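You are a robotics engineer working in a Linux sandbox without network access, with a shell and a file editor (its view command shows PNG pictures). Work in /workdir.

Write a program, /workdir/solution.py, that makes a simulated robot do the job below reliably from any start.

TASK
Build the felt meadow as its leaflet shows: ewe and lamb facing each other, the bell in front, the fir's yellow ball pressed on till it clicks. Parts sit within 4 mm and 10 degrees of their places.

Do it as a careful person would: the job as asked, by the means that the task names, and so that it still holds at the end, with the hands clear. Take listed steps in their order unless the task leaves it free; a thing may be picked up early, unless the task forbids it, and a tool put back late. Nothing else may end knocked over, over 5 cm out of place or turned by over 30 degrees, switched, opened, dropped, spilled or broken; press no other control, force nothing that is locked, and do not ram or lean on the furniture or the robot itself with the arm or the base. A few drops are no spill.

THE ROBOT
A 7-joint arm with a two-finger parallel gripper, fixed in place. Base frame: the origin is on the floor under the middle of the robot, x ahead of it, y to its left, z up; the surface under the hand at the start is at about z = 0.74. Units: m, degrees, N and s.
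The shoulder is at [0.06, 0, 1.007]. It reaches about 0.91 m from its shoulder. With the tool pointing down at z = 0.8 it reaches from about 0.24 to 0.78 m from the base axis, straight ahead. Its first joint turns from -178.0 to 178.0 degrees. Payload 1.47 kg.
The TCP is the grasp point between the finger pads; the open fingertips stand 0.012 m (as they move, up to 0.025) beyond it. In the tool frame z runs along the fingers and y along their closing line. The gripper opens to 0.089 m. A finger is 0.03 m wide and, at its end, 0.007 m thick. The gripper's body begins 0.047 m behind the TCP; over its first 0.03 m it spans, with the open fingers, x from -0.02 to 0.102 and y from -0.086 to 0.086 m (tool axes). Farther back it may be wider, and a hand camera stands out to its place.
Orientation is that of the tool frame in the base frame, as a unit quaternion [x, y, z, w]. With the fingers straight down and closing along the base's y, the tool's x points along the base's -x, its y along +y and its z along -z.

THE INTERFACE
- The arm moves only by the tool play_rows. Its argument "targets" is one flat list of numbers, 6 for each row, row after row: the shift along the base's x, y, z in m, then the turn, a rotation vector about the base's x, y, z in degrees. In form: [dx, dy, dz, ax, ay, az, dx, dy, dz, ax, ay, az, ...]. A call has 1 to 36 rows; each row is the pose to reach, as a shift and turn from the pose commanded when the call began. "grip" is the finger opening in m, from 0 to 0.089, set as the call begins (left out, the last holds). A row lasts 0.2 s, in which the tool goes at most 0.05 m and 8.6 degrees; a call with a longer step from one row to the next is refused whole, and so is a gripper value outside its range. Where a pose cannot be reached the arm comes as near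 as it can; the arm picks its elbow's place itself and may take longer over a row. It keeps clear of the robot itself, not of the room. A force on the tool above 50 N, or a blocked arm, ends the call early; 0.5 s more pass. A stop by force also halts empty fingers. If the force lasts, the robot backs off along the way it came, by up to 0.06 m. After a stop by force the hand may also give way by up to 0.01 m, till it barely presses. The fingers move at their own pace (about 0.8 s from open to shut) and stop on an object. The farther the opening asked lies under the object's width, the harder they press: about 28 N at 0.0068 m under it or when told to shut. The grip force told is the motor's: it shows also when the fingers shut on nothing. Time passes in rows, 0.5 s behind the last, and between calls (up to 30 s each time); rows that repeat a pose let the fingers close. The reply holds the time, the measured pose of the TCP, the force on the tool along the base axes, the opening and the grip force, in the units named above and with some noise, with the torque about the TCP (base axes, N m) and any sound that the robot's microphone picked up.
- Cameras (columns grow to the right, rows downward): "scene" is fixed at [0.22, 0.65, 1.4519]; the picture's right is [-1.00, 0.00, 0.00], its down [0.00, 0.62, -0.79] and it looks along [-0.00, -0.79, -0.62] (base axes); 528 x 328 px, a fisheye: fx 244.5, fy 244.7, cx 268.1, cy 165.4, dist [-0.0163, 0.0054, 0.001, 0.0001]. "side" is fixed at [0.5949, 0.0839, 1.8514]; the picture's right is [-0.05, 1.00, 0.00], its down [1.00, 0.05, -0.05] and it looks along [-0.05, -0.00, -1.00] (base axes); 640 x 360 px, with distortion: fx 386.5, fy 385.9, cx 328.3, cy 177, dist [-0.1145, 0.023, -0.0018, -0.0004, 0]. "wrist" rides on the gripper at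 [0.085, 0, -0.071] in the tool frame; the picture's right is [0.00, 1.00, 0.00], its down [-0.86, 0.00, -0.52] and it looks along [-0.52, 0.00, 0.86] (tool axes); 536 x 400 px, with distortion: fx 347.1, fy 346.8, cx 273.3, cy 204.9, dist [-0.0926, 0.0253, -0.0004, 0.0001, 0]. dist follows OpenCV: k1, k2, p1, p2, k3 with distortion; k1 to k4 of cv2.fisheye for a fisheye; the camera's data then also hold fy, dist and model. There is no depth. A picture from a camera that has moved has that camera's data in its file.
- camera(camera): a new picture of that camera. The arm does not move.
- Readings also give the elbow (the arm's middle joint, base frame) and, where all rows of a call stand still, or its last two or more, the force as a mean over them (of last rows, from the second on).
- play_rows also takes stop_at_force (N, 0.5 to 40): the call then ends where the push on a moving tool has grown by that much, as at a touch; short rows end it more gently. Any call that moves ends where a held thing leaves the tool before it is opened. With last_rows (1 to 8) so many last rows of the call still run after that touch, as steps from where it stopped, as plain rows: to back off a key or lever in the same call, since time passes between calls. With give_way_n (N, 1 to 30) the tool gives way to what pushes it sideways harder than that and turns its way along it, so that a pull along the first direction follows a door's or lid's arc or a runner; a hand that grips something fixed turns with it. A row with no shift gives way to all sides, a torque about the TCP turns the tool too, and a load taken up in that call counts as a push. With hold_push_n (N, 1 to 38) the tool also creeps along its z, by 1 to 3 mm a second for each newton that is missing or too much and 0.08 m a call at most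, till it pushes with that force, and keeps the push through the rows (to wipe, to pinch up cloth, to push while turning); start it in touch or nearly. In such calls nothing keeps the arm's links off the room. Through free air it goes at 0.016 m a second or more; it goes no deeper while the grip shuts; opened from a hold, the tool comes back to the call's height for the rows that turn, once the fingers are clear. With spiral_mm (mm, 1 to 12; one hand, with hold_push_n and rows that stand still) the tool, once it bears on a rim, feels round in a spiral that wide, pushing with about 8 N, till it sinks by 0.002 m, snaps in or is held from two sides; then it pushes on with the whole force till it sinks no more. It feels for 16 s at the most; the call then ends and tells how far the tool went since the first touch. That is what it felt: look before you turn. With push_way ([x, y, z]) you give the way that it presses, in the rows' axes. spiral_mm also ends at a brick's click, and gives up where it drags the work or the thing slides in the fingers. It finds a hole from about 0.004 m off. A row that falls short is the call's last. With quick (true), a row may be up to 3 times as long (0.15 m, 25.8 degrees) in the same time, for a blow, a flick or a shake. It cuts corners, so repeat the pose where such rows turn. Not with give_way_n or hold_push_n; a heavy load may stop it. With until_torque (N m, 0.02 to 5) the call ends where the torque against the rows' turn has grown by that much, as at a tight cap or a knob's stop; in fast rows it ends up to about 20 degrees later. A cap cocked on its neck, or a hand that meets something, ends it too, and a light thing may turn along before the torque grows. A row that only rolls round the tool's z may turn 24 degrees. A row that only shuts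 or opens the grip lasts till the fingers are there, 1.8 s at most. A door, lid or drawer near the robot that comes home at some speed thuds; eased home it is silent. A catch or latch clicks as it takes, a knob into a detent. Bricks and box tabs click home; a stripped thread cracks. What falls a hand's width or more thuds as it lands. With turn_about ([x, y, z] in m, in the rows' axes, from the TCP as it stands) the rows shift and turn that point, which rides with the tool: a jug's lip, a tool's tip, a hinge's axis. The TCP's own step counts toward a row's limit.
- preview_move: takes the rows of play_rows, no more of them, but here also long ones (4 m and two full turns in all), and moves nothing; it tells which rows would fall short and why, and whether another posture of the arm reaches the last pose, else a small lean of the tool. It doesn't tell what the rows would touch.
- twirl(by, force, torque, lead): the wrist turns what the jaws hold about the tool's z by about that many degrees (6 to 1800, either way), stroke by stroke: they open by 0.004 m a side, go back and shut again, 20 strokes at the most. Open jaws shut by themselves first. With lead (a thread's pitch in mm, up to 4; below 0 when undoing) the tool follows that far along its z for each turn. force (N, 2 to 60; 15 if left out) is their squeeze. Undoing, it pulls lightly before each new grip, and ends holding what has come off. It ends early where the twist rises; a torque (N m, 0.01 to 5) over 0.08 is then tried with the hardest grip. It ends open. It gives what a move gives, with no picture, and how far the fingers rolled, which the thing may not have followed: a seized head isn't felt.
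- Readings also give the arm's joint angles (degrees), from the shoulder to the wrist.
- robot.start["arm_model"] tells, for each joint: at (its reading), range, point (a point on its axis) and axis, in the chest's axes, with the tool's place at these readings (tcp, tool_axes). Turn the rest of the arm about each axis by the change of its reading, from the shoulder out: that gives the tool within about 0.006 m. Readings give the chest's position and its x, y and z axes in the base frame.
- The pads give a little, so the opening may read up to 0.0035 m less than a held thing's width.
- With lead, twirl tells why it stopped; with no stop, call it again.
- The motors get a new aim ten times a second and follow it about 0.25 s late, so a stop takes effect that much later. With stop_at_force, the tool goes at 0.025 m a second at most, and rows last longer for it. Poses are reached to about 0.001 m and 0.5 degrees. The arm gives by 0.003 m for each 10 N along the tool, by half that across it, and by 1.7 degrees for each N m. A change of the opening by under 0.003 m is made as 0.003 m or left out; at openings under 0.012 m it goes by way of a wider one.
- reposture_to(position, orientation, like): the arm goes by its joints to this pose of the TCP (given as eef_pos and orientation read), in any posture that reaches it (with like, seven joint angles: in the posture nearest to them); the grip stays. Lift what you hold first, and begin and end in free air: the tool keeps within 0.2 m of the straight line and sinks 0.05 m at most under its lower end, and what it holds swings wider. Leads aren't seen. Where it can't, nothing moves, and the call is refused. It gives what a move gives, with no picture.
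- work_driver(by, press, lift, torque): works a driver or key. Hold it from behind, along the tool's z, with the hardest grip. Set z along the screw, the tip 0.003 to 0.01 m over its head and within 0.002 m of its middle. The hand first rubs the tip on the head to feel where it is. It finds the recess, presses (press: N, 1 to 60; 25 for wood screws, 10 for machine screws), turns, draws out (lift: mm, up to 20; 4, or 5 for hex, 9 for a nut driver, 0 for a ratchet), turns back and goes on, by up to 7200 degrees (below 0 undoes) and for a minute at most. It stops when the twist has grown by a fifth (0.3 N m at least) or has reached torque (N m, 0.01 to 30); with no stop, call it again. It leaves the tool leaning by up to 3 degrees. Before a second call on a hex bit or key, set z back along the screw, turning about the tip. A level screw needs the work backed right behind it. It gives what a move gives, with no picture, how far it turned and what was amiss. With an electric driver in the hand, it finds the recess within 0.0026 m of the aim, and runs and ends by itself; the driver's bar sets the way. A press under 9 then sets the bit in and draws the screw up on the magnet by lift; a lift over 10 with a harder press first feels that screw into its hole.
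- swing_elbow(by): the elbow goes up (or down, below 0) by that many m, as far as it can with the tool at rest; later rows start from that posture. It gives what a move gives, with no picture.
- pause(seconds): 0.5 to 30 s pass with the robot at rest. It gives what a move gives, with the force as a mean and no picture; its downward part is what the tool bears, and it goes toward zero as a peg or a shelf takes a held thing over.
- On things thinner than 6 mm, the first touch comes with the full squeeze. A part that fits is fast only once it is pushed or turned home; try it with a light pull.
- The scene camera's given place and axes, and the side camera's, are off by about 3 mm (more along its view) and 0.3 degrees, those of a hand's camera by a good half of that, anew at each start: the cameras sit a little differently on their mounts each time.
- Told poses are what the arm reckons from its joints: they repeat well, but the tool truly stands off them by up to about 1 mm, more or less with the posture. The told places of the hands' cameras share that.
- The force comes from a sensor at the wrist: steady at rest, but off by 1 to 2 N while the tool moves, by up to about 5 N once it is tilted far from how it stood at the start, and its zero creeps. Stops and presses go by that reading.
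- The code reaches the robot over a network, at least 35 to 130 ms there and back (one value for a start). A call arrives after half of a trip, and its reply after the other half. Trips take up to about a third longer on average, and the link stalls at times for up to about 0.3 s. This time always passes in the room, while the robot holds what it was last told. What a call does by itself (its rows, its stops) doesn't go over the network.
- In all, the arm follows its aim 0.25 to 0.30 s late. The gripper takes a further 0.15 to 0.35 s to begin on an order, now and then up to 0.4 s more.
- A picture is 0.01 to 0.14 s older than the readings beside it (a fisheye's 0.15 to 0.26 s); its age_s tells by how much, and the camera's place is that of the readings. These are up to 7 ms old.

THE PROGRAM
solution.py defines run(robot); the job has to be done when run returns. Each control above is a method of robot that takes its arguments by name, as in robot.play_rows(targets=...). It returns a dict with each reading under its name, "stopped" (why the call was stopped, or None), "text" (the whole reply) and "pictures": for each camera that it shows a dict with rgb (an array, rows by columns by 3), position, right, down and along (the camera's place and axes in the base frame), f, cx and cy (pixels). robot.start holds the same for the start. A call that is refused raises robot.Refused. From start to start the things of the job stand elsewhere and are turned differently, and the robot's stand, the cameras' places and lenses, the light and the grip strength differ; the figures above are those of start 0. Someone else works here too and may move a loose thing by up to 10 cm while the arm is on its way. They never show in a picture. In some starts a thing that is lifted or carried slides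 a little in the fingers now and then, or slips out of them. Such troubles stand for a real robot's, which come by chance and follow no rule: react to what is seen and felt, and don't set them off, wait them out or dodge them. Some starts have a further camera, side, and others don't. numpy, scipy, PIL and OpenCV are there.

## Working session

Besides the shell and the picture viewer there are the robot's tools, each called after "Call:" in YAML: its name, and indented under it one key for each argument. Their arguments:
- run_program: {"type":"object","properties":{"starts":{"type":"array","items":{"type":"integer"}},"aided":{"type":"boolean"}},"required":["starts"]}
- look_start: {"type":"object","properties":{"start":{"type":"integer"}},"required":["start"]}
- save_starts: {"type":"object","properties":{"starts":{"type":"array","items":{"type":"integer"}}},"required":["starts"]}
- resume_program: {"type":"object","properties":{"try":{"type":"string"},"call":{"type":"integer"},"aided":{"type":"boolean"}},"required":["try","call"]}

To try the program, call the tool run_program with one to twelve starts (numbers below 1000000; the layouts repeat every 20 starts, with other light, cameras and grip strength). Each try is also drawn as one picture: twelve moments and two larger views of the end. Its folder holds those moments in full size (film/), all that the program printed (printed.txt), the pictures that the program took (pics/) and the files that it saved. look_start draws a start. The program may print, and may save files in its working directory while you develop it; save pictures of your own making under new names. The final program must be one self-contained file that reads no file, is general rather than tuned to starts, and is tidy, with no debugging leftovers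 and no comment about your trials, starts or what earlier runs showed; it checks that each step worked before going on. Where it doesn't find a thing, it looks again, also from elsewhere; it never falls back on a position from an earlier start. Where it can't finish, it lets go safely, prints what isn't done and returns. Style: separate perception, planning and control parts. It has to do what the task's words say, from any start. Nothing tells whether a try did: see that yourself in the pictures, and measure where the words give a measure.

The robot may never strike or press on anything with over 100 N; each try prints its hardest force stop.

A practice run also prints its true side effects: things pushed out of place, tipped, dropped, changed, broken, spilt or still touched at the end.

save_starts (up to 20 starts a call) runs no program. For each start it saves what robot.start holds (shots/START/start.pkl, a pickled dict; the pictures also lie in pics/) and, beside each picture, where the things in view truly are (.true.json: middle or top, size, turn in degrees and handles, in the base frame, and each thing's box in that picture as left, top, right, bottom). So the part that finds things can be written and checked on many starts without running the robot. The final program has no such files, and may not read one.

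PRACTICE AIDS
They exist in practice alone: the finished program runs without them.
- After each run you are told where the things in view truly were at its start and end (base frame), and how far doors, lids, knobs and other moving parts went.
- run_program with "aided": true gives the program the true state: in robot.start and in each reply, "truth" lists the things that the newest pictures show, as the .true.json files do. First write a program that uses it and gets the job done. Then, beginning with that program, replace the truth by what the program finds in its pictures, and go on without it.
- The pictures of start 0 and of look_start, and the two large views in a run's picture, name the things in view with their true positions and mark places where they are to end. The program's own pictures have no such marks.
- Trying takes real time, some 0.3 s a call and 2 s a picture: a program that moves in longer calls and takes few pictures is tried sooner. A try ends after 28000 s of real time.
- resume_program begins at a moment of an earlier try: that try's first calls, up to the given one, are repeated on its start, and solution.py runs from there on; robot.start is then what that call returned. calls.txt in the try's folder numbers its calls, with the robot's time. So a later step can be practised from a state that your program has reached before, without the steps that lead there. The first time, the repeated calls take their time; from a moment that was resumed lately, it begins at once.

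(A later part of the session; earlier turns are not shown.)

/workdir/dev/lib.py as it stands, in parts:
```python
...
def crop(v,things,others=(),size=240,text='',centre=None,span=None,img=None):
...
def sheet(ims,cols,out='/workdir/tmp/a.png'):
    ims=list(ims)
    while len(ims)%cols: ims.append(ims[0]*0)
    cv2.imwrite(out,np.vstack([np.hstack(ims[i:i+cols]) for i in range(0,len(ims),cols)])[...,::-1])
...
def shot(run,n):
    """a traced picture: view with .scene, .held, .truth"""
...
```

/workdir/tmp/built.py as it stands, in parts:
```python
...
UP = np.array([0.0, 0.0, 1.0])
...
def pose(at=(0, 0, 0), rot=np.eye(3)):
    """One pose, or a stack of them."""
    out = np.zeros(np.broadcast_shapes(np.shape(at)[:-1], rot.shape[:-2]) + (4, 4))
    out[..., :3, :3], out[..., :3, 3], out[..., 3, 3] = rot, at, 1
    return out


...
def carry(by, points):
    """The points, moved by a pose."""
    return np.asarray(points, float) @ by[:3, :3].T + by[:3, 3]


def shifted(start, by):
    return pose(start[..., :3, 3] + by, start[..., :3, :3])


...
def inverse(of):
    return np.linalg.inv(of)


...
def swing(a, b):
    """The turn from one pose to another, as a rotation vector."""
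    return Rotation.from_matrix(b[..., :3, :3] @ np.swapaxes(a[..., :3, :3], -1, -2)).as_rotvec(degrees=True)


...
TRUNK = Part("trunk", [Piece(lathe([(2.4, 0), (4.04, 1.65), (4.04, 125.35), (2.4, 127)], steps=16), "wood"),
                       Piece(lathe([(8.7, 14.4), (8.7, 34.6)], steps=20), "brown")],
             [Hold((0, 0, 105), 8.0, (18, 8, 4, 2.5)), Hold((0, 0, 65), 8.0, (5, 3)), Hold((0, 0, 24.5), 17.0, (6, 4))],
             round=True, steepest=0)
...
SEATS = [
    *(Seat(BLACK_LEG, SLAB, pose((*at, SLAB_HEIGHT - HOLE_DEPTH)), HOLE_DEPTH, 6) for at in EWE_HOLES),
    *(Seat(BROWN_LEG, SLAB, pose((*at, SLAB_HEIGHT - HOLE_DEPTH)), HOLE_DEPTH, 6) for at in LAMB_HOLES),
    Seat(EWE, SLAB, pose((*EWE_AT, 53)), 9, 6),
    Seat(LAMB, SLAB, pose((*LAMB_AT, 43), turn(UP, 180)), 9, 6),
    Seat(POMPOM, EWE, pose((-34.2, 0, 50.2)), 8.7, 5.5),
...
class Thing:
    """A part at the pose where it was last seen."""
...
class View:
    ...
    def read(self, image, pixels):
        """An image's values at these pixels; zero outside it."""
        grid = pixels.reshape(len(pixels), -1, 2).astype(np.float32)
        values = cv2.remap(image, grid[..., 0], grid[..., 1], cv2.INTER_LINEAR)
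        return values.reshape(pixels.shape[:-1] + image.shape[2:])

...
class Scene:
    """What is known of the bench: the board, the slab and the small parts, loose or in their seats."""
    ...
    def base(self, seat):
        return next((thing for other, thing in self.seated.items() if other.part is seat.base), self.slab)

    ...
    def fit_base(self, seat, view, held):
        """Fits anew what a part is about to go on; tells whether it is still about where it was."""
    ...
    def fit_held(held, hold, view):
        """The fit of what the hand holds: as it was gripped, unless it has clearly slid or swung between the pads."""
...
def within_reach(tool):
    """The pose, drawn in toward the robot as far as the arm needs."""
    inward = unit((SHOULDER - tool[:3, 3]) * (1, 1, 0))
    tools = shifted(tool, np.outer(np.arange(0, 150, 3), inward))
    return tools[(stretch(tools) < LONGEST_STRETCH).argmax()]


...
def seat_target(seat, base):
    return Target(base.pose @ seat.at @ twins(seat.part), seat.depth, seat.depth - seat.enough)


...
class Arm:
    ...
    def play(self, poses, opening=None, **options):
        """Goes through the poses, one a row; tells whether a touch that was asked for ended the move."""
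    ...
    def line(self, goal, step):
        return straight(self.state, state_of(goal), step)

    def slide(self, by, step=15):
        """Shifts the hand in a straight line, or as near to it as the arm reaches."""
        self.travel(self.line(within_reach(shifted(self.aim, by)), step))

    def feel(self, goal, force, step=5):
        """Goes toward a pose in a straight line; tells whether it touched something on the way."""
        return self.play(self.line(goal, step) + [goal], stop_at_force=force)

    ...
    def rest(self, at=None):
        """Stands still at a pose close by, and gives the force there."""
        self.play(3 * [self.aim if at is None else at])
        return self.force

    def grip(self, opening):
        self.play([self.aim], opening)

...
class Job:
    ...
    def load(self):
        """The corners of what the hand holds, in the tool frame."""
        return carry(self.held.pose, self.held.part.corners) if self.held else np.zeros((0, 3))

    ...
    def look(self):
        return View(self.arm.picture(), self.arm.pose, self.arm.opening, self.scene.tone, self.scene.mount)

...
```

View /workdir/tmp/a.png

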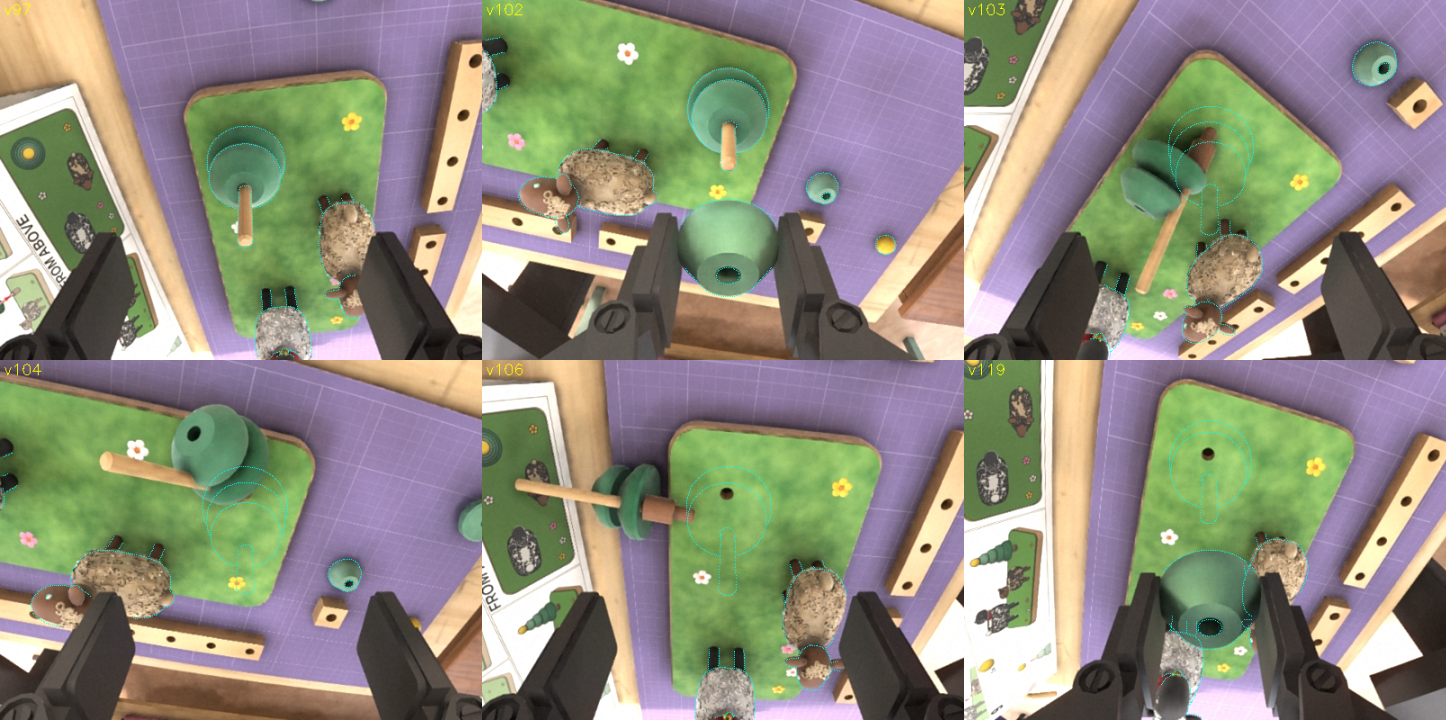

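```bash
cd /workdir && cat > tmp/t1.py <<'E'
exec(open('dev/lib.py').read())
run='059_start225'; ims=[]
for n in (96,102,119):
    v=shot(run,n); sc=v.scene
    f=Scene.fit_held(v.held,v.hold,v)
    ims.append(crop(v,[f],size=480,text=f'v{n}'))
    print(n,'tilt',f.tilt,v.held.tilt, v.opening, np.round((inverse(v.tool)@f.pose)[:3,3],2))
for n in (96,102,97):
    v=shot(run,n); sc=v.scene
    t=[t for t in sc.things if t.part is TRUNK][0]; print(t.pose[:3,3], t.pose[:3,2]*127)
    ims.append(crop(v,[t],size=480,text=f'v{n}'))
sheet(ims,3)
E
python tmp/t1.py
```

```text
96 tilt 1.4127658547273767 0.6119495132370959 48.800000000000004 [-5.72 -0.13 25.4 ]
102 tilt 0.6416832488243202 0.34519610594216904 39.6 [-0.65  0.05 26.  ]
119 tilt 0.48658186022257754 0.36209770793599605 38.1 [ 3.7   0.11 25.93]
[669.16 256.83 759.91] [  0.61   0.66 127.  ]
[669.16 256.89 759.92] [  0.75   0.54 127.  ]
[669.16 256.89 759.92] [  0.75   0.54 127.  ]
```

View /workdir/tmp/a.png

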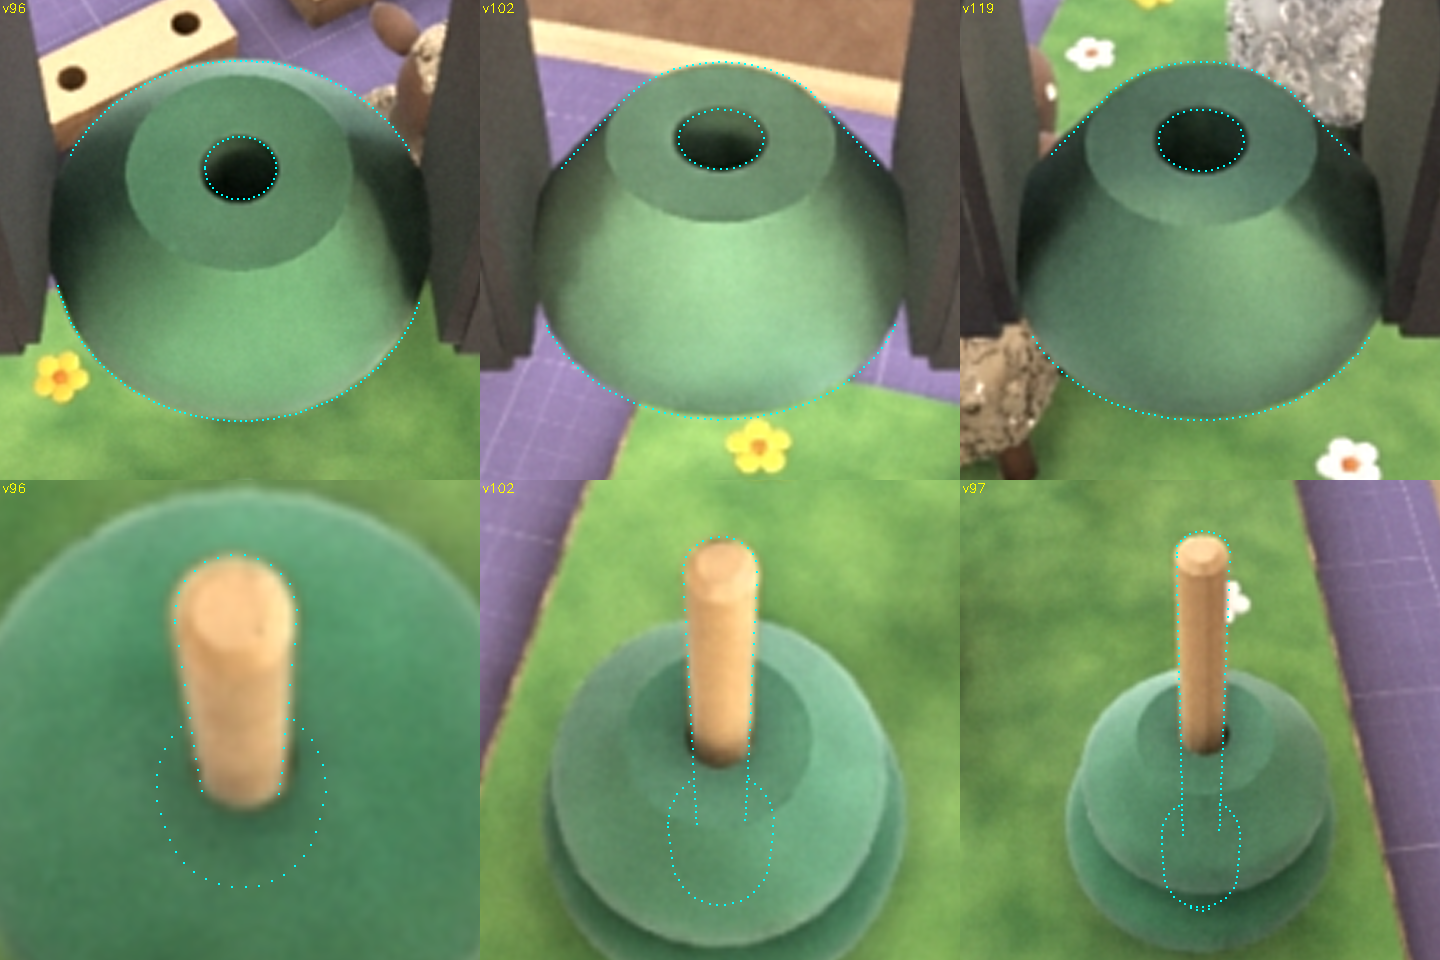

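```bash
cd /workdir && cat dev/resume.py; sed -n 538,560p runs/059_start225/calls.txt; ls runs/059_start225/pics | sed -n 1,8p; ls runs/059_start225/pics | grep -E "^(53|54|55)"
```

```text
# resume.py RUN n codefile [cap]: solution.py that restores the scene of picture n and runs the code (job, arm, scene)
import sys,pickle,base64,glob,re
run,n,code=sys.argv[1],int(sys.argv[2]),sys.argv[3]
r=pickle.load(open(f'/workdir/runs/{run}/v{n:03d}.pkl','rb')); 
import numpy as np
st=dict(tone=r['tone'].tolist(),mount=r['mount'].tolist(),things=[(a,b.tolist()) for a,b in r['things']],seated=r['seated'],held=r['held'] and (r['held'][0],r['held'][1].tolist(),r['held'][2]))
src=''.join(open(f).read() for f in sorted(glob.glob('/workdir/src/*.py')))+open('/workdir/dev/trace.py').read()
if len(sys.argv)>4: src=src.replace('_CAP = 1600',f'_CAP = {sys.argv[4]}')
model=pickle.load(open('/workdir/shots/1/start.pkl','rb'))['arm_model']
body=open(code).read() if code!='-' else 'job.go_on()'
src+=f'''
_ST={st!r}
_BODY={body!r}
def _run0(robot):
    robot.start.setdefault('arm_model',{model!r}); job=Job(robot); arm,scene=job.arm,job.scene; P={{p.name:p for p in [BOARD,SLAB]+[s.part for s in SEATS]}}
    T=[Thing(P[a],np.array(b)) for a,b in _ST['things']]; scene.tone,scene.mount=np.array(_ST['tone']),np.array(_ST['mount'])
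    scene.things=[t for t in T if t.part not in (BOARD,SLAB)]; scene.lay_out(*[t for t in T if t.part in (BOARD,SLAB)]); scene.seated={{SEATS[i]:T[k] for i,k in _ST['seated'].items()}}
    job.done=set(scene.seated)
    if _ST['held']: job.held=Thing(P[_ST['held'][0]],np.array(_ST['held'][1])); job.hold=job.held.part.holds[_ST['held'][2]]
    exec(_BODY,globals()|dict(job=job,arm=arm,scene=scene,robot=robot))
'''
open('/workdir/solution.py','w').write(src)
m=re.search(rf'c(\d+)\]\s+v{n} ',open(f'/workdir/runs/{run}/log.txt').read()); print('picture call',m and m[1])
538 914.5 s play_rows
539 914.6 s camera
540 916.3 s play_rows
541 917.3 s play_rows
542 919.1 s play_rows
543 920.5 s play_rows
544 922.5 s play_rows
545 923.9 s play_rows
546 926.3 s play_rows
547 926.4 s camera
548 928.6 s play_rows
549 930.1 s play_rows
550 931.1 s play_rows
551 932.1 s play_rows
552 933.1 s play_rows
553 940.1 s play_rows
554 941.4 s play_rows
555 942.6 s play_rows
556 946.1 s play_rows
557 947.5 s play_rows
558 947.6 s camera
559 950.5 s play_rows
560 950.5 s camera
000_scene.json
000_scene.png
000_side.json
000_side.png
000_wrist.json
000_wrist.png
004_wrist.json
004_wrist.png
534_wrist.json
534_wrist.png
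544_wrist.json
544_wrist.png
546_wrist.json
546_wrist.png
549_wrist.json
549_wrist.png
558_wrist.json
558_wrist.png
```

```bash
cd /workdir && cat > tmp/c.py <<'E'
seat=SEATS[17]
view=job.look()
fitted = scene.fit_held(Thing(job.held.part, arm.pose @ job.held.pose), job.hold, view)
job.held.pose = inverse(arm.pose) @ fitted.pose
scene.fit_base(seat, view, fitted)
placing=job.placing(seat_target(seat, scene.base(seat)), 10)
axis=scene.base(seat).pose[:3,2]
entry = shifted(placing.goal @ inverse(job.held.pose), axis * seat.depth)
def rep(s):
    print(s, 'off', (arm.pose-entry)[:3,3], swing(entry,arm.pose), 'aim', (arm.aim-entry)[:3,3], arm.force, arm.joints, arm.opening, arm.squeeze)
    r=robot.camera(camera='wrist'); print('    ',[(t['name'][:9],np.array(t['centre'])*1000,t.get('tilt')) for t in r['truth'] if t['name'] in ('fir trunk','small fir tier')])
rep('hover')
arm.feel(within_reach(shifted(entry, axis * 15)), 5); rep('15')
arm.feel(shifted(entry, axis * 4), 4); rep('4')
for _ in range(3):
    arm.aim=arm.pose; arm.play(2*[shifted(entry, axis * 4)]); rep('settle')
for d in (0,3,6,10,20,30,45):
    arm.feel(shifted(entry,-axis*d),3,2); rep(f'd{d}')
E
python dev/resume.py 059_start225 102 tmp/c.py 4000
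```

```text
picture call 547
```

Call:
resume_program:
  try: "059_start225"
  call: 547
  aided: true

```text
start 225: the program ran to its end; ended at 946 s after 26 calls; force stops 0; side effects: fm tier2 is still touched; picture: runs/060_start225/film.png
truly, at the start (base frame, m): meadow slab middle [0.566, 0.311, 0.761], turned -45.0 degrees; black leg middle [0.346, 0.319, 0.779], turned -45.0 degrees; black leg middle [0.377, 0.288, 0.779], turned -45.0 degrees; black leg middle [0.408, 0.257, 0.779], turned -45.0 degrees; black leg middle [0.439, 0.226, 0.779], turned -45.0 degrees; ewe body middle [0.418, 0.582, 0.785], turned 47.0 degrees; ewe head middle [0.337, 0.505, 0.763], turned 106.0 degrees; bell collar middle [0.4, 0.457, 0.76], turned -35.0 degrees; tail pompom middle [0.445, 0.531, 0.757], turned 22.0 degrees; brown leg middle [0.48, 0.185, 0.774], turned -45.0 degrees; brown leg middle [0.511, 0.154, 0.774], turned -45.0 degrees; brown leg middle [0.542, 0.123, 0.774], turned -45.0 degrees; brown leg middle [0.573, 0.091, 0.774], turned -45.0 degrees; lamb body middle [0.622, 0.015, 0.775], turned 17.0 degrees; lamb head middle [0.264, 0.397, 0.761], turned 123.0 degrees; fir trunk middle [0.672, 0.092, 0.816], turned -45.0 degrees
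truly, at the end (base frame, m): meadow slab middle [0.566, 0.311, 0.761], turned -45.0 degrees; ewe body middle [0.516, 0.389, 0.838], turned -45.0 degrees; ewe head middle [0.542, 0.364, 0.877], turned -45.0 degrees; bell collar middle [0.539, 0.367, 0.859], turned -44.0 degrees; tail pompom middle [0.492, 0.413, 0.86], turned -58.0 degrees; brown leg middle [0.557, 0.278, 0.78], turned -45.0 degrees; brown leg middle [0.567, 0.239, 0.78], turned -30.0 degrees; brown leg middle [0.582, 0.253, 0.78], turned -31.0 degrees; lamb body middle [0.564, 0.256, 0.818], turned 135.0 degrees; lamb head middle [0.541, 0.279, 0.844], turned 134.0 degrees; fir trunk middle [0.67, 0.258, 0.823], turned -30.0 degrees; largest fir tier middle [0.669, 0.258, 0.805], turned -36.0 degrees; large fir tier middle [0.67, 0.258, 0.825], turned 31.0 degrees; small fir tier middle [0.67, 0.259, 0.852], turned 177.0 degrees; smallest fir tier middle [0.704, 0.128, 0.759], turned 175.0 degrees; felt top ball middle [0.74, 0.021, 0.758], turned -36.0 degrees
[946s c13] END cpu 1
```

```bash
cd /workdir && cat runs/060_start225/log.txt | cut -c1-220; ls runs/060_start225/pics | grep png
```

```text
[926s c1]   v1 held d[-0.5  0.   0.5] r[ 0.  -0.3  0. ] m0.97/0.94/0.77 
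[926s c1]   v1 base  d[ 0.2  0.9 -0. ] r[-0.4  0.1 -0. ] m0.35/0.92/0.94
hover off [ -8.1 -14.2  34.2] [ 0.2  0.  -0.3] aim [ -8.1 -14.2  34.2] [-0.2  0.1 -0.7] [  2.5  42.8  33.2  64.7 -22.2  78.8 -27.2] 39.6 28.1
     [('fir trunk', array([670., 257., 822.]), 0)]
15 off [ 0.4 -0.7 15.4] [0.2 0.  0.3] aim [ 0.1  0.2 15. ] [-0.3  0.3 -0.4] [  5.   46.6  32.3  61.1 -23.2  78.4 -26.9] 39.6 28.0
     [('fir trunk', array([670., 257., 822.]), 0)]
4 off [ 0.  -0.2  4.3] [0.2 0.  0.3] aim [0. 0. 4.] [-0.1  0.2 -0.5] [  4.7  46.7  32.1  62.7 -23.3  76.7 -26.6] 39.6 27.2
     [('fir trunk', array([670., 257., 822.]), 0)]
settle off [ 0.1 -0.2  4.4] [-0.2 -0.2 -0.2] aim [0. 0. 4.] [-0.3  0.1 -0.3] [  5.   46.6  31.8  62.8 -23.6  76.6 -25.9] 39.6 27.9
     [('fir trunk', array([670., 257., 822.]), 0)]
settle off [-0.2  0.2  4.1] [0.2 0.  0.3] aim [0. 0. 4.] [-0.5  0.  -0.1] [  4.7  46.7  32.1  62.8 -23.3  76.6 -26.5] 39.6 27.8
     [('fir trunk', array([670., 257., 822.]), 0)]
settle off [-0.3  0.6  4. ] [ 0.2 -0.1 -0.2] aim [0. 0. 4.] [-0.3  0.2 -0.4] [  4.8  46.7  32.   62.9 -23.3  76.6 -26.1] 39.6 28.1
     [('fir trunk', array([670., 257., 822.]), 0)]
d0 off [ 0.2 -0.4 -0.2] [ 0.2 -0.1 -0.2] aim [0. 0. 0.] [-0.3  0.6 -0.3] [  4.7  46.8  31.9  63.3 -23.3  76.  -26.1] 39.6 27.3
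     [('fir trunk', array([670., 257., 822.]), 0)]
d3 off [ 0.3 -0.2 -3. ] [ 0.1 -0.  -0.2] aim [-0. -0. -3.] [-0.4 -0.1 -0.1] [  3.7  47.6  33.9  63.3 -25.   76.2 -25.3] 39.6 27.9
     [('fir trunk', array([670., 257., 822.]), 0)]
d6 off [ 0.   0.3 -6.4] [ 0.2 -0.1 -0.2] aim [-0.  -0.1 -6. ] [-0.2  0.1 -0.1] [  3.5  47.6  33.9  63.9 -25.   75.5 -25.2] 39.6 27.6
     [('fir trunk', array([670., 258., 823.]), 1)]
d10 off [  0.    0.4 -10.5] [ 0.1 -0.  -0.2] aim [ -0.1  -0.1 -10. ] [-0.3  0.1 -0.3] [  3.5  47.8  33.8  64.2 -25.1  75.  -25.1] 39.6 28.1
     [('fir trunk', array([670., 258., 823.]), 1)]
d20 off [  0.6   0.4 -20.7] [ 0.2 -0.1 -0.2] aim [ -0.1  -0.2 -20. ] [-0.1 -0.3 -0.3] [  3.4  48.2  33.5  65.3 -25.3  73.7 -24.9] 39.6 28.2
     [('fir trunk', array([670., 258., 823.]), 1)]
d30 off [ -0.3  -0.2 -30.1] [ 0.2 -0.1 -0.2] aim [ -0.2  -0.3 -30. ] [-0.2  0.  -0.1] [  3.1  48.3  33.4  66.6 -25.4  72.2 -24.7] 39.6 28.2
     [('fir trunk', array([670., 258., 823.]), 1)]
d45 off [ -0.4   0.1 -45.3] [ 0.2 -0.1 -0.2] aim [ -0.3  -0.5 -45. ] [-0.1  0.   0. ] [  3.   49.   33.   68.  -25.8  70.3 -24.4] 39.6 27.4
     [('fir trunk', array([670., 258., 823.]), 1)]
[946s c13] END cpu 1
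600_wrist.png
601_wrist.png
602_wrist.png
604_wrist.png
606_wrist.png
608_wrist.png
610_wrist.png
612_wrist.png
614_wrist.png
616_wrist.png
618_wrist.png
620_wrist.png
622_wrist.png
624_wrist.png
626_wrist.png
```

```bash
cd /workdir && cat > tmp/c.py <<'E'
def rep(s):
    print(s, arm.pose[:3,3], arm.force, arm.joints, arm.opening, arm.squeeze)
    for c in ('wrist','scene'):
        r=robot.camera(camera=c); print('    ',[(t['name'][:9],np.array(t['centre'])*1000,t.get('tilt')) for t in r['truth'] if 'fir' in t['name'] ])
print(robot.start['text'][:600])
rep('after insert')
arm.grip(55); rep('open')
arm.slide(UP*20); rep('up')
E
python dev/resume.py 059_start225 102 tmp/c.py 4000
```

```text
picture call 547
```

Call:
resume_program:
  try: "059_start225"
  call: 553
  aided: true

```text
start 225: the program ran to its end; ended at 943 s after 8 calls; force stops 0; side effects: fm trunk is still touched; fm tier0 does not stay where it was left; picture: runs/061_start225/film.png
truly, at the start (base frame, m): meadow slab middle [0.566, 0.311, 0.761], turned -45.0 degrees; black leg middle [0.346, 0.319, 0.779], turned -45.0 degrees; black leg middle [0.377, 0.288, 0.779], turned -45.0 degrees; black leg middle [0.408, 0.257, 0.779], turned -45.0 degrees; black leg middle [0.439, 0.226, 0.779], turned -45.0 degrees; ewe body middle [0.418, 0.582, 0.785], turned 47.0 degrees; ewe head middle [0.337, 0.505, 0.763], turned 106.0 degrees; bell collar middle [0.4, 0.457, 0.76], turned -35.0 degrees; tail pompom middle [0.445, 0.531, 0.757], turned 22.0 degrees; brown leg middle [0.48, 0.185, 0.774], turned -45.0 degrees; brown leg middle [0.511, 0.154, 0.774], turned -45.0 degrees; brown leg middle [0.542, 0.123, 0.774], turned -45.0 degrees; brown leg middle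 [0.573, 0.091, 0.774], turned -45.0 degrees; lamb body middle [0.622, 0.015, 0.775], turned 17.0 degrees; lamb head middle [0.264, 0.397, 0.761], turned 123.0 degrees; fir trunk middle [0.672, 0.092, 0.816], turned -45.0 degrees
truly, at the end (base frame, m): meadow slab middle [0.566, 0.312, 0.761], turned -45.0 degrees; ewe body middle [0.516, 0.39, 0.838], turned -45.0 degrees; ewe head middle [0.542, 0.365, 0.877], turned -45.0 degrees; tail pompom middle [0.492, 0.414, 0.86], turned -58.0 degrees; brown leg middle [0.557, 0.279, 0.78], turned -46.0 degrees; brown leg middle [0.581, 0.254, 0.78], turned -31.0 degrees; lamb body middle [0.564, 0.256, 0.818], turned 135.0 degrees; lamb head middle [0.541, 0.28, 0.844], turned 134.0 degrees; fir trunk middle [0.647, 0.262, 0.826], turned 124.0 degrees; largest fir tier middle [0.655, 0.279, 0.808], turned 159.0 degrees; large fir tier middle [0.647, 0.284, 0.828], turned -129.0 degrees; small fir tier middle [0.833, 0.124, 0.759], turned 80.0 degrees; smallest fir tier middle [0.704, 0.128, 0.759], turned 175.0 degrees; felt top ball middle [0.74, 0.021, 0.758], turned -36.0 degrees; purple project board middle [0.537, 0.283, 0.753], turned -45.0 degrees; leaflet middle [0.727, 0.52, 0.873], turned -44.0 degrees
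[943s c2] END cpu 0
```

```bash
cd /workdir && cat runs/061_start225/log.txt | cut -c1-420; ls runs/061_start225/pics | grep png
```

```text
time: 940.1
eef_pos: [0.6702, 0.2579, 0.8603]
orientation: [0.864, 0.503, -0.003, -0.001]
force: [-0.2, 0.2, 0.3]
wrist_torque: [-0.01, -0.06, 0.01]
grip_width: 0.0396
gripper_force: 27.9
joint angles: [2.8, 49.5, 33.0, 68.5, -26.1, 69.5, -24.8]
elbow: [0.31, 0.0411, 1.1641]
joints allow a turn about the tool's z of: [220.0, -160.0]
chest position: [-0.0001, -0.0001, 1.007]
chest axes: [[1.0, 0.0, 0.0], [0.0, 1.0, 0.0], [0.0, 0.0, 1.0]]
stopped in row 32: the force on the tool changed by as much as was asked; the commanded pose now lies on the row's line, as far along as the tool got
after insert [670.2 257.9 860.3] [-0.2  0.2  0.3] [  2.8  49.5  33.   68.5 -26.1  69.5 -24.8] 39.6 27.9
     [('fir trunk', array([670., 257., 822.]), 0), ('largest f', array([670., 257., 805.]), 0), ('large fir', array([671., 257., 825.]), 0), ('small fir', array([670., 258., 845.]), 0), ('smallest ', array([704., 128., 759.]), 0)]
     [('fir trunk', array([650., 259., 828.]), 20), ('largest f', array([657., 277., 811.]), 20), ('large fir', array([651., 281., 831.]), 22), ('small fir', array([701., 191., 914.]), 89), ('smallest ', array([704., 128., 759.]), 0)]
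[942s c1]    HEARD : thud
open [671.1 256.7 860.2] [1.9 0.3 1.4] [  2.8  49.4  32.9  68.6 -26.2  69.3 -24.7] 55.199999999999996 0.1
     [('largest f', array([655., 278., 808.]), 23), ('large fir', array([648., 283., 828.]), 25), ('smallest ', array([704., 128., 759.]), 0)]
     [('largest f', array([655., 278., 808.]), 23), ('large fir', array([647., 283., 828.]), 25), ('smallest ', array([704., 128., 759.]), 0)]
up [670.6 257.7 880. ] [ 1.1 -0.5 -0.3] [  3.1  48.3  33.2  67.1 -25.5  71.7 -25.2] 54.800000000000004 0.1
     [('fir trunk', array([647., 262., 826.]), 23), ('largest f', array([655., 279., 808.]), 24), ('large fir', array([647., 284., 828.]), 26), ('small fir', array([833., 124., 759.]), 180), ('smallest ', array([704., 128., 759.]), 0)]
     [('fir trunk', array([647., 262., 826.]), 23), ('largest f', array([655., 279., 808.]), 24), ('large fir', array([647., 284., 828.]), 26), ('small fir', array([833., 124., 759.]), 180), ('smallest ', array([704., 128., 759.]), 0)]
[943s c2] END cpu 0
609_wrist.png
610_scene.png
612_wrist.png
613_scene.png
615_wrist.png
616_scene.png
```

```bash
cd /workdir && python - <<'E'
import cv2,json,numpy as np
d='runs/061_start225/pics/'
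ims=[]
for n in ('609_wrist','610_scene','612_wrist','613_scene'):
    im=cv2.imread(d+n+'.png'); j=json.load(open(d+n+'.json')); print(n,{k:j[k] for k in j if k in('age_s','time','position')})
    if 'scene' in n: im=cv2.resize(im[60:260,20:288],(536,400),interpolation=cv2.INTER_CUBIC)
    ims.append(im)
cv2.imwrite('tmp/a.png',np.vstack([np.hstack(ims[:2]),np.hstack(ims[2:])]))
E
tail -9 runs/061_start225/calls.txt
```

```text
609_wrist {'position': [0.7135, 0.333, 0.9302], 'age_s': 0.038}
610_scene {'position': [0.4, 0.5, 1.4519], 'age_s': 0.196}
612_wrist {'position': [0.7141, 0.3318, 0.9298], 'age_s': 0.028}
613_scene {'position': [0.4, 0.5, 1.4519], 'age_s': 0.2}
553 940.1 s play_rows
554 940.3 s camera
555 940.3 s camera
556 941.6 s play_rows
557 941.6 s camera
558 941.7 s camera
559 942.9 s play_rows
560 943.0 s camera
561 943.0 s camera
```

View /workdir/tmp/a.png

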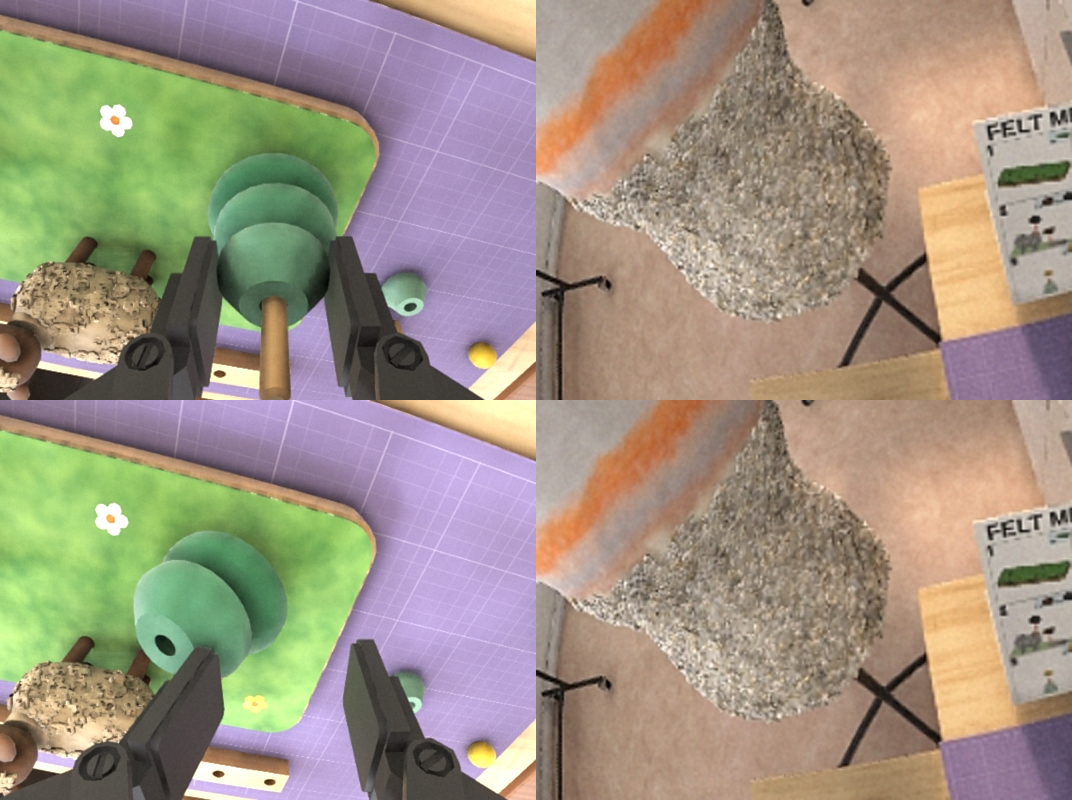

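```bash
cd /workdir && sed -n 322,330p runs/059_start601/calls.txt; grep -h "left the tool" runs/0[2-5]*/log.txt | grep STOP | cut -c1-20,100-200 | head -40; cat > tmp/c.py <<'E'
def rep(s):
    for c in ('scene','wrist','scene','scene','scene','scene','scene','scene','scene','scene','scene','scene'):
        r=robot.camera(camera=c); print(r.get('time'), c,[(t['name'][:9],carry(inverse(scene.board.pose),np.array(t['centre'])*1000),t.get('tilt')) for t in r['truth'] if 'lamb head' in t['name'] ])
print(robot.start['text'][:900], carry(inverse(scene.board.pose), arm.pose[:3,3]))
rep('after')
E
python dev/resume.py 059_start601 58 tmp/c.py 4000
```

```text
322 507.4 s play_rows
323 508.8 s play_rows
324 510.2 s play_rows
325 511.6 s play_rows
326 514.3 s play_rows
327 515.5 s play_rows
328 516.7 s play_rows
329 519.6 s play_rows
330 521.4 s play_rows
[437s c303]    STOP easured one [230.7 442.4 780.6] [ 0.2  0.1 -0.1] ['fill', 'step', 'take', 'slide', 'travel']
[439s c304]    STOP easured one [230.8 441.9 805. ] [0.  0.4 0. ] ['run', 'build', 'fill', 'free_the_hand', 'slide', 'tra
[460s c319]    STOP easured one [228.8 441.7 794.3] [ 0.4  0.4 -0.1] ['fill', 'step', 'take', 'slide', 'travel']
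[496s c345]    STOP easured one [234.7 437.2 795.1] [ 0.5  0.2 -0.5] ['fill', 'step', 'take', 'slide', 'travel']
[520s c359]    STOP easured one [231.  434.6 778.8] [0.3 0.4 0.1] ['build', 'fill', 'step', 'take']
[787s c514]    STOP easured one [397.7 286.2 819. ] [ 0.  -0.1 -0.4] ['fill', 'step', 'take', 'slide', 'travel']
[314s c160]    STOP easured one [388.1  94.9 794.5] [-1.2 -1.1  2.5] ['run', 'build', 'fill', 'free_the_hand', 'feel']
[808s c38]    STOP sasured one [669.9 186.2 911.4] [-0.3  0.2  0.4] ['<module>', 'run', '<module>']
[527s c323]    STOP measured on [379.9 301.7 875.3] [0.1 0.3 0.2] ['fill', 'step', 'put', 'sight', 'travel']
[845s c505]    STOP easured one [739.8 -22.3 775.3] [-1.  -0.8  0.6] ['take', 'holds', 'rest']
[785s c434]    STOP easured one [308.3 292.4 793.3] [-0.1 -0.2 -0.3] ['build', 'fill', 'step', 'take']
[768s c484]    STOP easured one [721.  188.3 887.5] [0.7 0.3 0. ] ['fill', 'step', 'put', 'sight', 'travel']
[931s c568]    STOP easured one [398.5 413.2 777.6] [ 0.3  0.1 -0.2] ['build', 'fill', 'step', 'take']
[1049s c632]    STOPmeasured one [675.8 231.3 906.9] [0.7 1.3 0.7] ['fill', 'step', 'put', 'sight', 'travel']
[851s c518]    STOP easured one [661.   77.1 775.3] [ 0.4 -0.2  0.1] ['build', 'fill', 'step', 'take']
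[360s c234]    STOP easured one [566.2 -40.3 861.3] [0.1 0.1 0.8] ['fill', 'step', 'put', 'sight', 'travel']
[392s c252]    STOP easured one [547.8 -20.3 860.9] [0.1 0.1 0.5] ['fill', 'step', 'put', 'sight', 'travel']
[845s c521]    STOP easured one [677.1 -61.3 789.9] [-0.1 -0.2  0.1] ['fill', 'step', 'take', 'slide', 'travel']
[845s c3]    STOP stsured one [739.7 -21.3 775.2] [-0.7 -0.8  0.9] ['<module>', 'run', '<module>', 'series']
[873s c21]    STOP sasured one [739.7 -21.2 775.3] [-0.6 -0.9  0.7] ['<module>', 'run', '<module>']
[903s c41]    STOP sasured one [739.7 -21.2 775.3] [-0.6 -0.9  0.7] ['<module>', 'run', '<module>']
[932s c61]    STOP sasured one [739.8 -21.2 775.4] [-0.5 -1.1  0.8] ['<module>', 'run', '<module>', 'series']
[434s c279]    STOP easured one [328.2 459.5 775.3] [-0.6 -0.2 -0.2] ['fill', 'step', 'take', 'pinch', 'ease_shut']
[457s c281]    STOP easured one [443.8 531.4 776.2] [ 0.2 -0.   0.1] ['fill', 'step', 'take', 'pinch', 'ease_shut']
[47s c28]    STOP stsured one [345.9 247.9 829.4] [-0.2 -0.1 -0.1] ['fill', 'step', 'take', 'slide', 'travel']
[414s c265]    STOP easured one [481.8 141.5 862.9] [0.1 0.  0. ] ['fill', 'step', 'put', 'sight', 'travel']
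[755s c471]    STOP easured one [757.4  66.3 778. ] [ 0.5 -0.6  1.1] ['fill', 'step', 'take', 'pinch', 'ease_shut']
[708s c423]    STOP easured one [369.8 231.7 776.3] [-0.7 -0.4  0.1] ['fill', 'step', 'take', 'pinch', 'ease_shut']
[1375s c834]    STOPmeasured one [733.1 -92.5 775.4] [-1.4 -0.3 -0.5] ['fill', 'step', 'take', 'pinch', 'ease_shut']
[1513s c919]    STOPmeasured one [672.4 116.2 913.8] [-0.8 -0.5  1.5] ['step', 'put', 'ease_on', 'rest']
[1515s c920]    STOPmeasured one [672.3 116.2 913.7] [-0.6 -0.6 -0.9] ['run', 'build', 'fill', 'free_the_hand', 'keeps', 
[798s c479]    STOP easured one [269.5 446.2 916.5] [0.9 1.5 0.2] ['park', 'unwind', 'travel']
[880s c489]    STOP easured one [355.3 397.4 775. ] [ 0.  -0.1  0.3] ['work_on', 'step', 'take', 'pinch', 'ease_shut']
[1064s c550]    STOPmeasured one [216.5 429.4 778.1] [-0.3 -0.5 -0.1] ['work_on', 'step', 'take', 'pinch', 'ease_shut']
[1667s c902]    STOPmeasured one [612.2 100.7 775.1] [-0.5 -0.6  0.3] ['work_on', 'step', 'take', 'pinch', 'ease_shut']
[1393s c768]    STOPmeasured one [728.4 -23.5 775.1] [-0.8  0.8  0.7] ['work_on', 'step', 'take', 'pinch', 'ease_shut']
[854s c477]    STOP easured one [237.1 276.5 774.9] [ 0.3 -0.3  0.4] ['work_on', 'step', 'take', 'pinch', 'ease_shut']
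[1773s c987]    STOPmeasured one [324.7 282.1 775.5] [ 0.6 -0.8  0.7] ['work_on', 'step', 'take', 'pinch', 'ease_shut']
[650s c394]    STOP easured one [324.5 277.  775.2] [-0.4  0.2 -0.1] ['work_on', 'step', 'take', 'pinch', 'ease_shut']
[1181s c676]    STOPmeasured one [667.1 145.2 922.1] [-0.1  0.4  0.1] ['step', 'put', 'sight', 'travel']
picture call 316
```

Call:
resume_program:
  try: "059_start601"
  call: 326
  aided: true

```text
start 601: the program ran to its end; ended at 515 s after 12 calls; force stops 0; side effects: fm lamb head on the floor; picture: runs/062_start601/film.png
truly, at the start (base frame, m): meadow slab middle [0.566, 0.241, 0.761], turned -45.0 degrees; black leg middle [0.346, 0.248, 0.779], turned -45.0 degrees; black leg middle [0.377, 0.217, 0.779], turned -45.0 degrees; black leg middle [0.408, 0.186, 0.779], turned -45.0 degrees; black leg middle [0.439, 0.155, 0.779], turned -45.0 degrees; ewe body middle [0.448, 0.471, 0.785], turned 22.0 degrees; ewe head middle [0.351, 0.511, 0.763], turned -179.0 degrees; bell collar middle [0.4, 0.386, 0.76], turned -35.0 degrees; tail pompom middle [0.324, 0.277, 0.757], turned 149.0 degrees; brown leg middle [0.48, 0.114, 0.774], turned -45.0 degrees; brown leg middle [0.511, 0.083, 0.774], turned -45.0 degrees; brown leg middle [0.542, 0.052, 0.774], turned -45.0 degrees; brown leg middle [0.573, 0.021, 0.774], turned -45.0 degrees; lamb body middle [0.665, -0.127, 0.775], turned -68.0 degrees; lamb head middle [0.235, 0.386, 0.761], turned -44.0 degrees; fir trunk middle [0.672, 0.021, 0.816], turned -45.0 degrees
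truly, at the end (base frame, m): meadow slab middle [0.566, 0.241, 0.761], turned -45.0 degrees; black leg middle [0.49, 0.325, 0.785], turned -60.0 degrees; black leg middle [0.509, 0.344, 0.785], turned -30.0 degrees; ewe body middle [0.516, 0.319, 0.838], turned -45.0 degrees; ewe head middle [0.541, 0.293, 0.877], turned -45.0 degrees; bell collar middle [0.539, 0.296, 0.859], turned -46.0 degrees; tail pompom middle [0.493, 0.343, 0.86], turned 156.0 degrees; brown leg middle [0.557, 0.207, 0.78], turned -31.0 degrees; lamb body middle [0.564, 0.186, 0.818], turned 135.0 degrees; lamb head middle [0.194, 0.713, 0.012], turned 145.0 degrees; fir trunk middle [0.672, 0.021, 0.816], turned -45.0 degrees; largest fir tier middle [0.781, 0.018, 0.759], turned -45.0 degrees; large fir tier middle [0.494, 0.028, 0.759], turned -52.0 degrees; small fir tier middle [0.909, 0.068, 0.758], turned 35.0 degrees; smallest fir tier middle [0.705, 0.113, 0.759], turned 46.0 degrees; felt top ball middle [0.74, -0.022, 0.758], turned 91.0 degrees
[514s c0] END cpu 1
```

```bash
cd /workdir && cat runs/062_start601/log.txt | cut -c1-320; ls runs/062_start601/pics | grep png
```

```text
[514s c0]    HEARD : thud, thud
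[514s c0]    STOP stopped in row 11: the held thing left the tool; the commanded pose is now the measured on [354.6 316.2 870. ] [-0.4  0.1  0.8] ['<module>', 'run']
time: 514.3
eef_pos: [0.3546, 0.3162, 0.87]
orientation: [0.851, 0.525, -0.004, -0.008]
force: [-0.4, 0.1, 0.8]
wrist_torque: [0.0, -0.06, 0.0]
grip_width: 0.0
gripper_force: 21.3
joint angles: [-68.3, -2.0, 114.8, 133.2, 3.8, 46.2, -19.6]
elbow: [0.0921, 0.048, 1.299]
joints allow a turn about the tool's z of: [220.0, -150.0]
chest position: [0.0, 0.0, 1.007]
chest axes: [[1.0, 0.0, 0.0], [0.0, 1.0, 0.0], [0.0, 0.0, 1.0]]
heard: thud, thud
stopped in row 11: the held thing left the tool; the commanded pose is now the measured one [-201.6  -55.5  130. ]
None scene [('lamb head', array([-560.1,  189.6, -718. ]), 64)]
None wrist [('lamb head', array([-566.5,  147.9, -712. ]), 90)]
None scene [('lamb head', array([-570.8,  118.2, -720. ]), 94)]
None scene [('lamb head', array([-571.5,  113.2, -721. ]), 95)]
None scene [('lamb head', array([-574.3,  114.7, -721. ]), 101)]
None scene [('lamb head', array([-577.2,  114.7, -721. ]), 110)]
None scene [('lamb head', array([-580. ,  114.7, -722. ]), 119)]
None scene [('lamb head', array([-585.7,  111.8, -723. ]), 138)]
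None scene [('lamb head', array([-596.3,  111.1, -728. ]), 176)]
None scene [('lamb head', array([-600.5,  111.2, -726. ]), 159)]
None scene [('lamb head', array([-594.1,  110.4, -728. ]), 171)]
None scene [('lamb head', array([-593.4,  112.6, -727. ]), 167)]
[514s c0] END cpu 1
372_scene.png
373_wrist.png
374_scene.png
375_scene.png
376_scene.png
377_scene.png
378_scene.png
379_scene.png
380_scene.png
381_scene.png
382_scene.png
383_scene.png
```

```bash
cd /workdir && cat > tmp/c.py <<'E'
def rep(s):
    r=robot.camera(camera='wrist'); print(s,arm.opening,arm.squeeze,carry(inverse(scene.board.pose),arm.pose[:3,3]),[(carry(inverse(arm.pose),np.array(t['centre'])*1000),carry(inverse(scene.board.pose),np.array(t['centre'])*1000),t.get('tilt'),t['yaw']) for t in r['truth'] if 'lamb head' in t['name'] ])
rep('lifted')
for k in range(3):
    arm.rest(); rep('rest')
goal=pose((354.6,316.2,870),Rotation.from_quat([0.851, 0.525, -0.004, -0.008]).as_matrix())
arm.slide(UP*45); rep('up')
rows=arm.line(goal,20)
for k in range(0,len(rows),2):
    try: arm.play(rows[k:k+2])
    except Trouble: rep('X'); break
    rep(k)
E
python dev/resume.py 059_start601 58 tmp/c.py 4000
```

```text
picture call 316
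```

Call:
resume_program:
  try: "059_start601"
  call: 325
  aided: true

```text
start 601: the program ran to its end; ended at 521 s after 17 calls; force stops 0; side effects: fm lamb head on the floor; picture: runs/063_start601/film.png
truly, at the start (base frame, m): meadow slab middle [0.566, 0.241, 0.761], turned -45.0 degrees; black leg middle [0.346, 0.248, 0.779], turned -45.0 degrees; black leg middle [0.377, 0.217, 0.779], turned -45.0 degrees; black leg middle [0.408, 0.186, 0.779], turned -45.0 degrees; black leg middle [0.439, 0.155, 0.779], turned -45.0 degrees; ewe body middle [0.448, 0.471, 0.785], turned 22.0 degrees; ewe head middle [0.351, 0.511, 0.763], turned -179.0 degrees; bell collar middle [0.4, 0.386, 0.76], turned -35.0 degrees; tail pompom middle [0.324, 0.277, 0.757], turned 149.0 degrees; brown leg middle [0.48, 0.114, 0.774], turned -45.0 degrees; brown leg middle [0.511, 0.083, 0.774], turned -45.0 degrees; brown leg middle [0.542, 0.052, 0.774], turned -45.0 degrees; brown leg middle [0.573, 0.021, 0.774], turned -45.0 degrees; lamb body middle [0.665, -0.127, 0.775], turned -68.0 degrees; lamb head middle [0.235, 0.386, 0.761], turned -44.0 degrees; fir trunk middle [0.672, 0.021, 0.816], turned -45.0 degrees
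truly, at the end (base frame, m): meadow slab middle [0.566, 0.241, 0.761], turned -45.0 degrees; black leg middle [0.49, 0.325, 0.785], turned -60.0 degrees; black leg middle [0.509, 0.344, 0.785], turned -30.0 degrees; ewe body middle [0.516, 0.319, 0.838], turned -45.0 degrees; ewe head middle [0.541, 0.293, 0.877], turned -45.0 degrees; bell collar middle [0.539, 0.296, 0.859], turned -46.0 degrees; tail pompom middle [0.493, 0.343, 0.86], turned 156.0 degrees; brown leg middle [0.557, 0.207, 0.78], turned -31.0 degrees; lamb body middle [0.564, 0.186, 0.818], turned 135.0 degrees; lamb head middle [0.377, 0.803, 0.084], turned -39.0 degrees; fir trunk middle [0.672, 0.021, 0.816], turned -45.0 degrees; largest fir tier middle [0.781, 0.018, 0.759], turned -45.0 degrees; large fir tier middle [0.494, 0.028, 0.759], turned -52.0 degrees; small fir tier middle [0.909, 0.068, 0.758], turned 35.0 degrees; smallest fir tier middle [0.705, 0.113, 0.759], turned 46.0 degrees; felt top ball middle [0.74, -0.022, 0.758], turned 91.0 degrees
[521s c8] END cpu 1
```

```bash
cd /workdir && cat runs/063_start601/log.txt | cut -c1-220; ls runs/063_start601/pics | grep png | head -3
```

```text
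lifted 22.700000000000003 28.2 [-325.8  -90.6   54.9] [(array([ 9.7,  0.3, 15.9]), array([-335.6,  -90.6,   39. ]), 0, -44.0)]
rest 22.700000000000003 28.2 [-325.7  -90.5   54.7] [(array([ 9.8,  0.2, 15.7]), array([-335.6,  -90.6,   39. ]), 0, -44.0)]
rest 22.700000000000003 28.1 [-325.7  -90.5   54.7] [(array([ 9.8,  0.2, 15.7]), array([-335.6,  -90.6,   39. ]), 0, -44.0)]
rest 22.700000000000003 28.5 [-325.7  -90.5   54.7] [(array([ 9.8,  0.2, 15.7]), array([-335.6,  -90.6,   39. ]), 0, -44.0)]
up 22.700000000000003 28.4 [-325.6  -90.5   99.9] [(array([ 9.9,  0.2, 15.9]), array([-335.6,  -90.6,   84. ]), 0, -44.0)]
0 22.700000000000003 27.6 [-301.3  -83.8  105.2] [(array([10.6,  0.7, 16.3]), array([-311.5,  -80.7,   89. ]), 0, -58.0)]
2 22.700000000000003 28.2 [-276.4  -76.3  111.4] [(array([ 9.8,  1. , 16.4]), array([-284.6,  -70.8,   95. ]), 0, -73.0)]
4 19.900000000000002 17.7 [-251.5  -70.   117.5] [(array([93.8,  1.4, 34.5]), array([-319.9,   -5.8,   83. ]), 87, -95.0)]
[521s c8]    HEARD : thud
[521s c8]    STOP stopped in row 1: the held thing left the tool; the commanded pose is now the measured one [312.7 340.2 858.8] [-0.3  0.5  0.3] ['<module>', 'run', '<module>']
[521s c8]    raise stopped in row 1: the held thing left the tool; the commanded pose is  ['<module>', 'run', '<module>', 'play']
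X 0.0 21.4 [-248.2  -68.1  118.8] [(array([453.2,  71.1, 703.8]), array([-526.8,  296.3, -585. ]), 89, -30.0)]
[521s c8] END cpu 1
371_wrist.png
373_wrist.png
375_wrist.png
```

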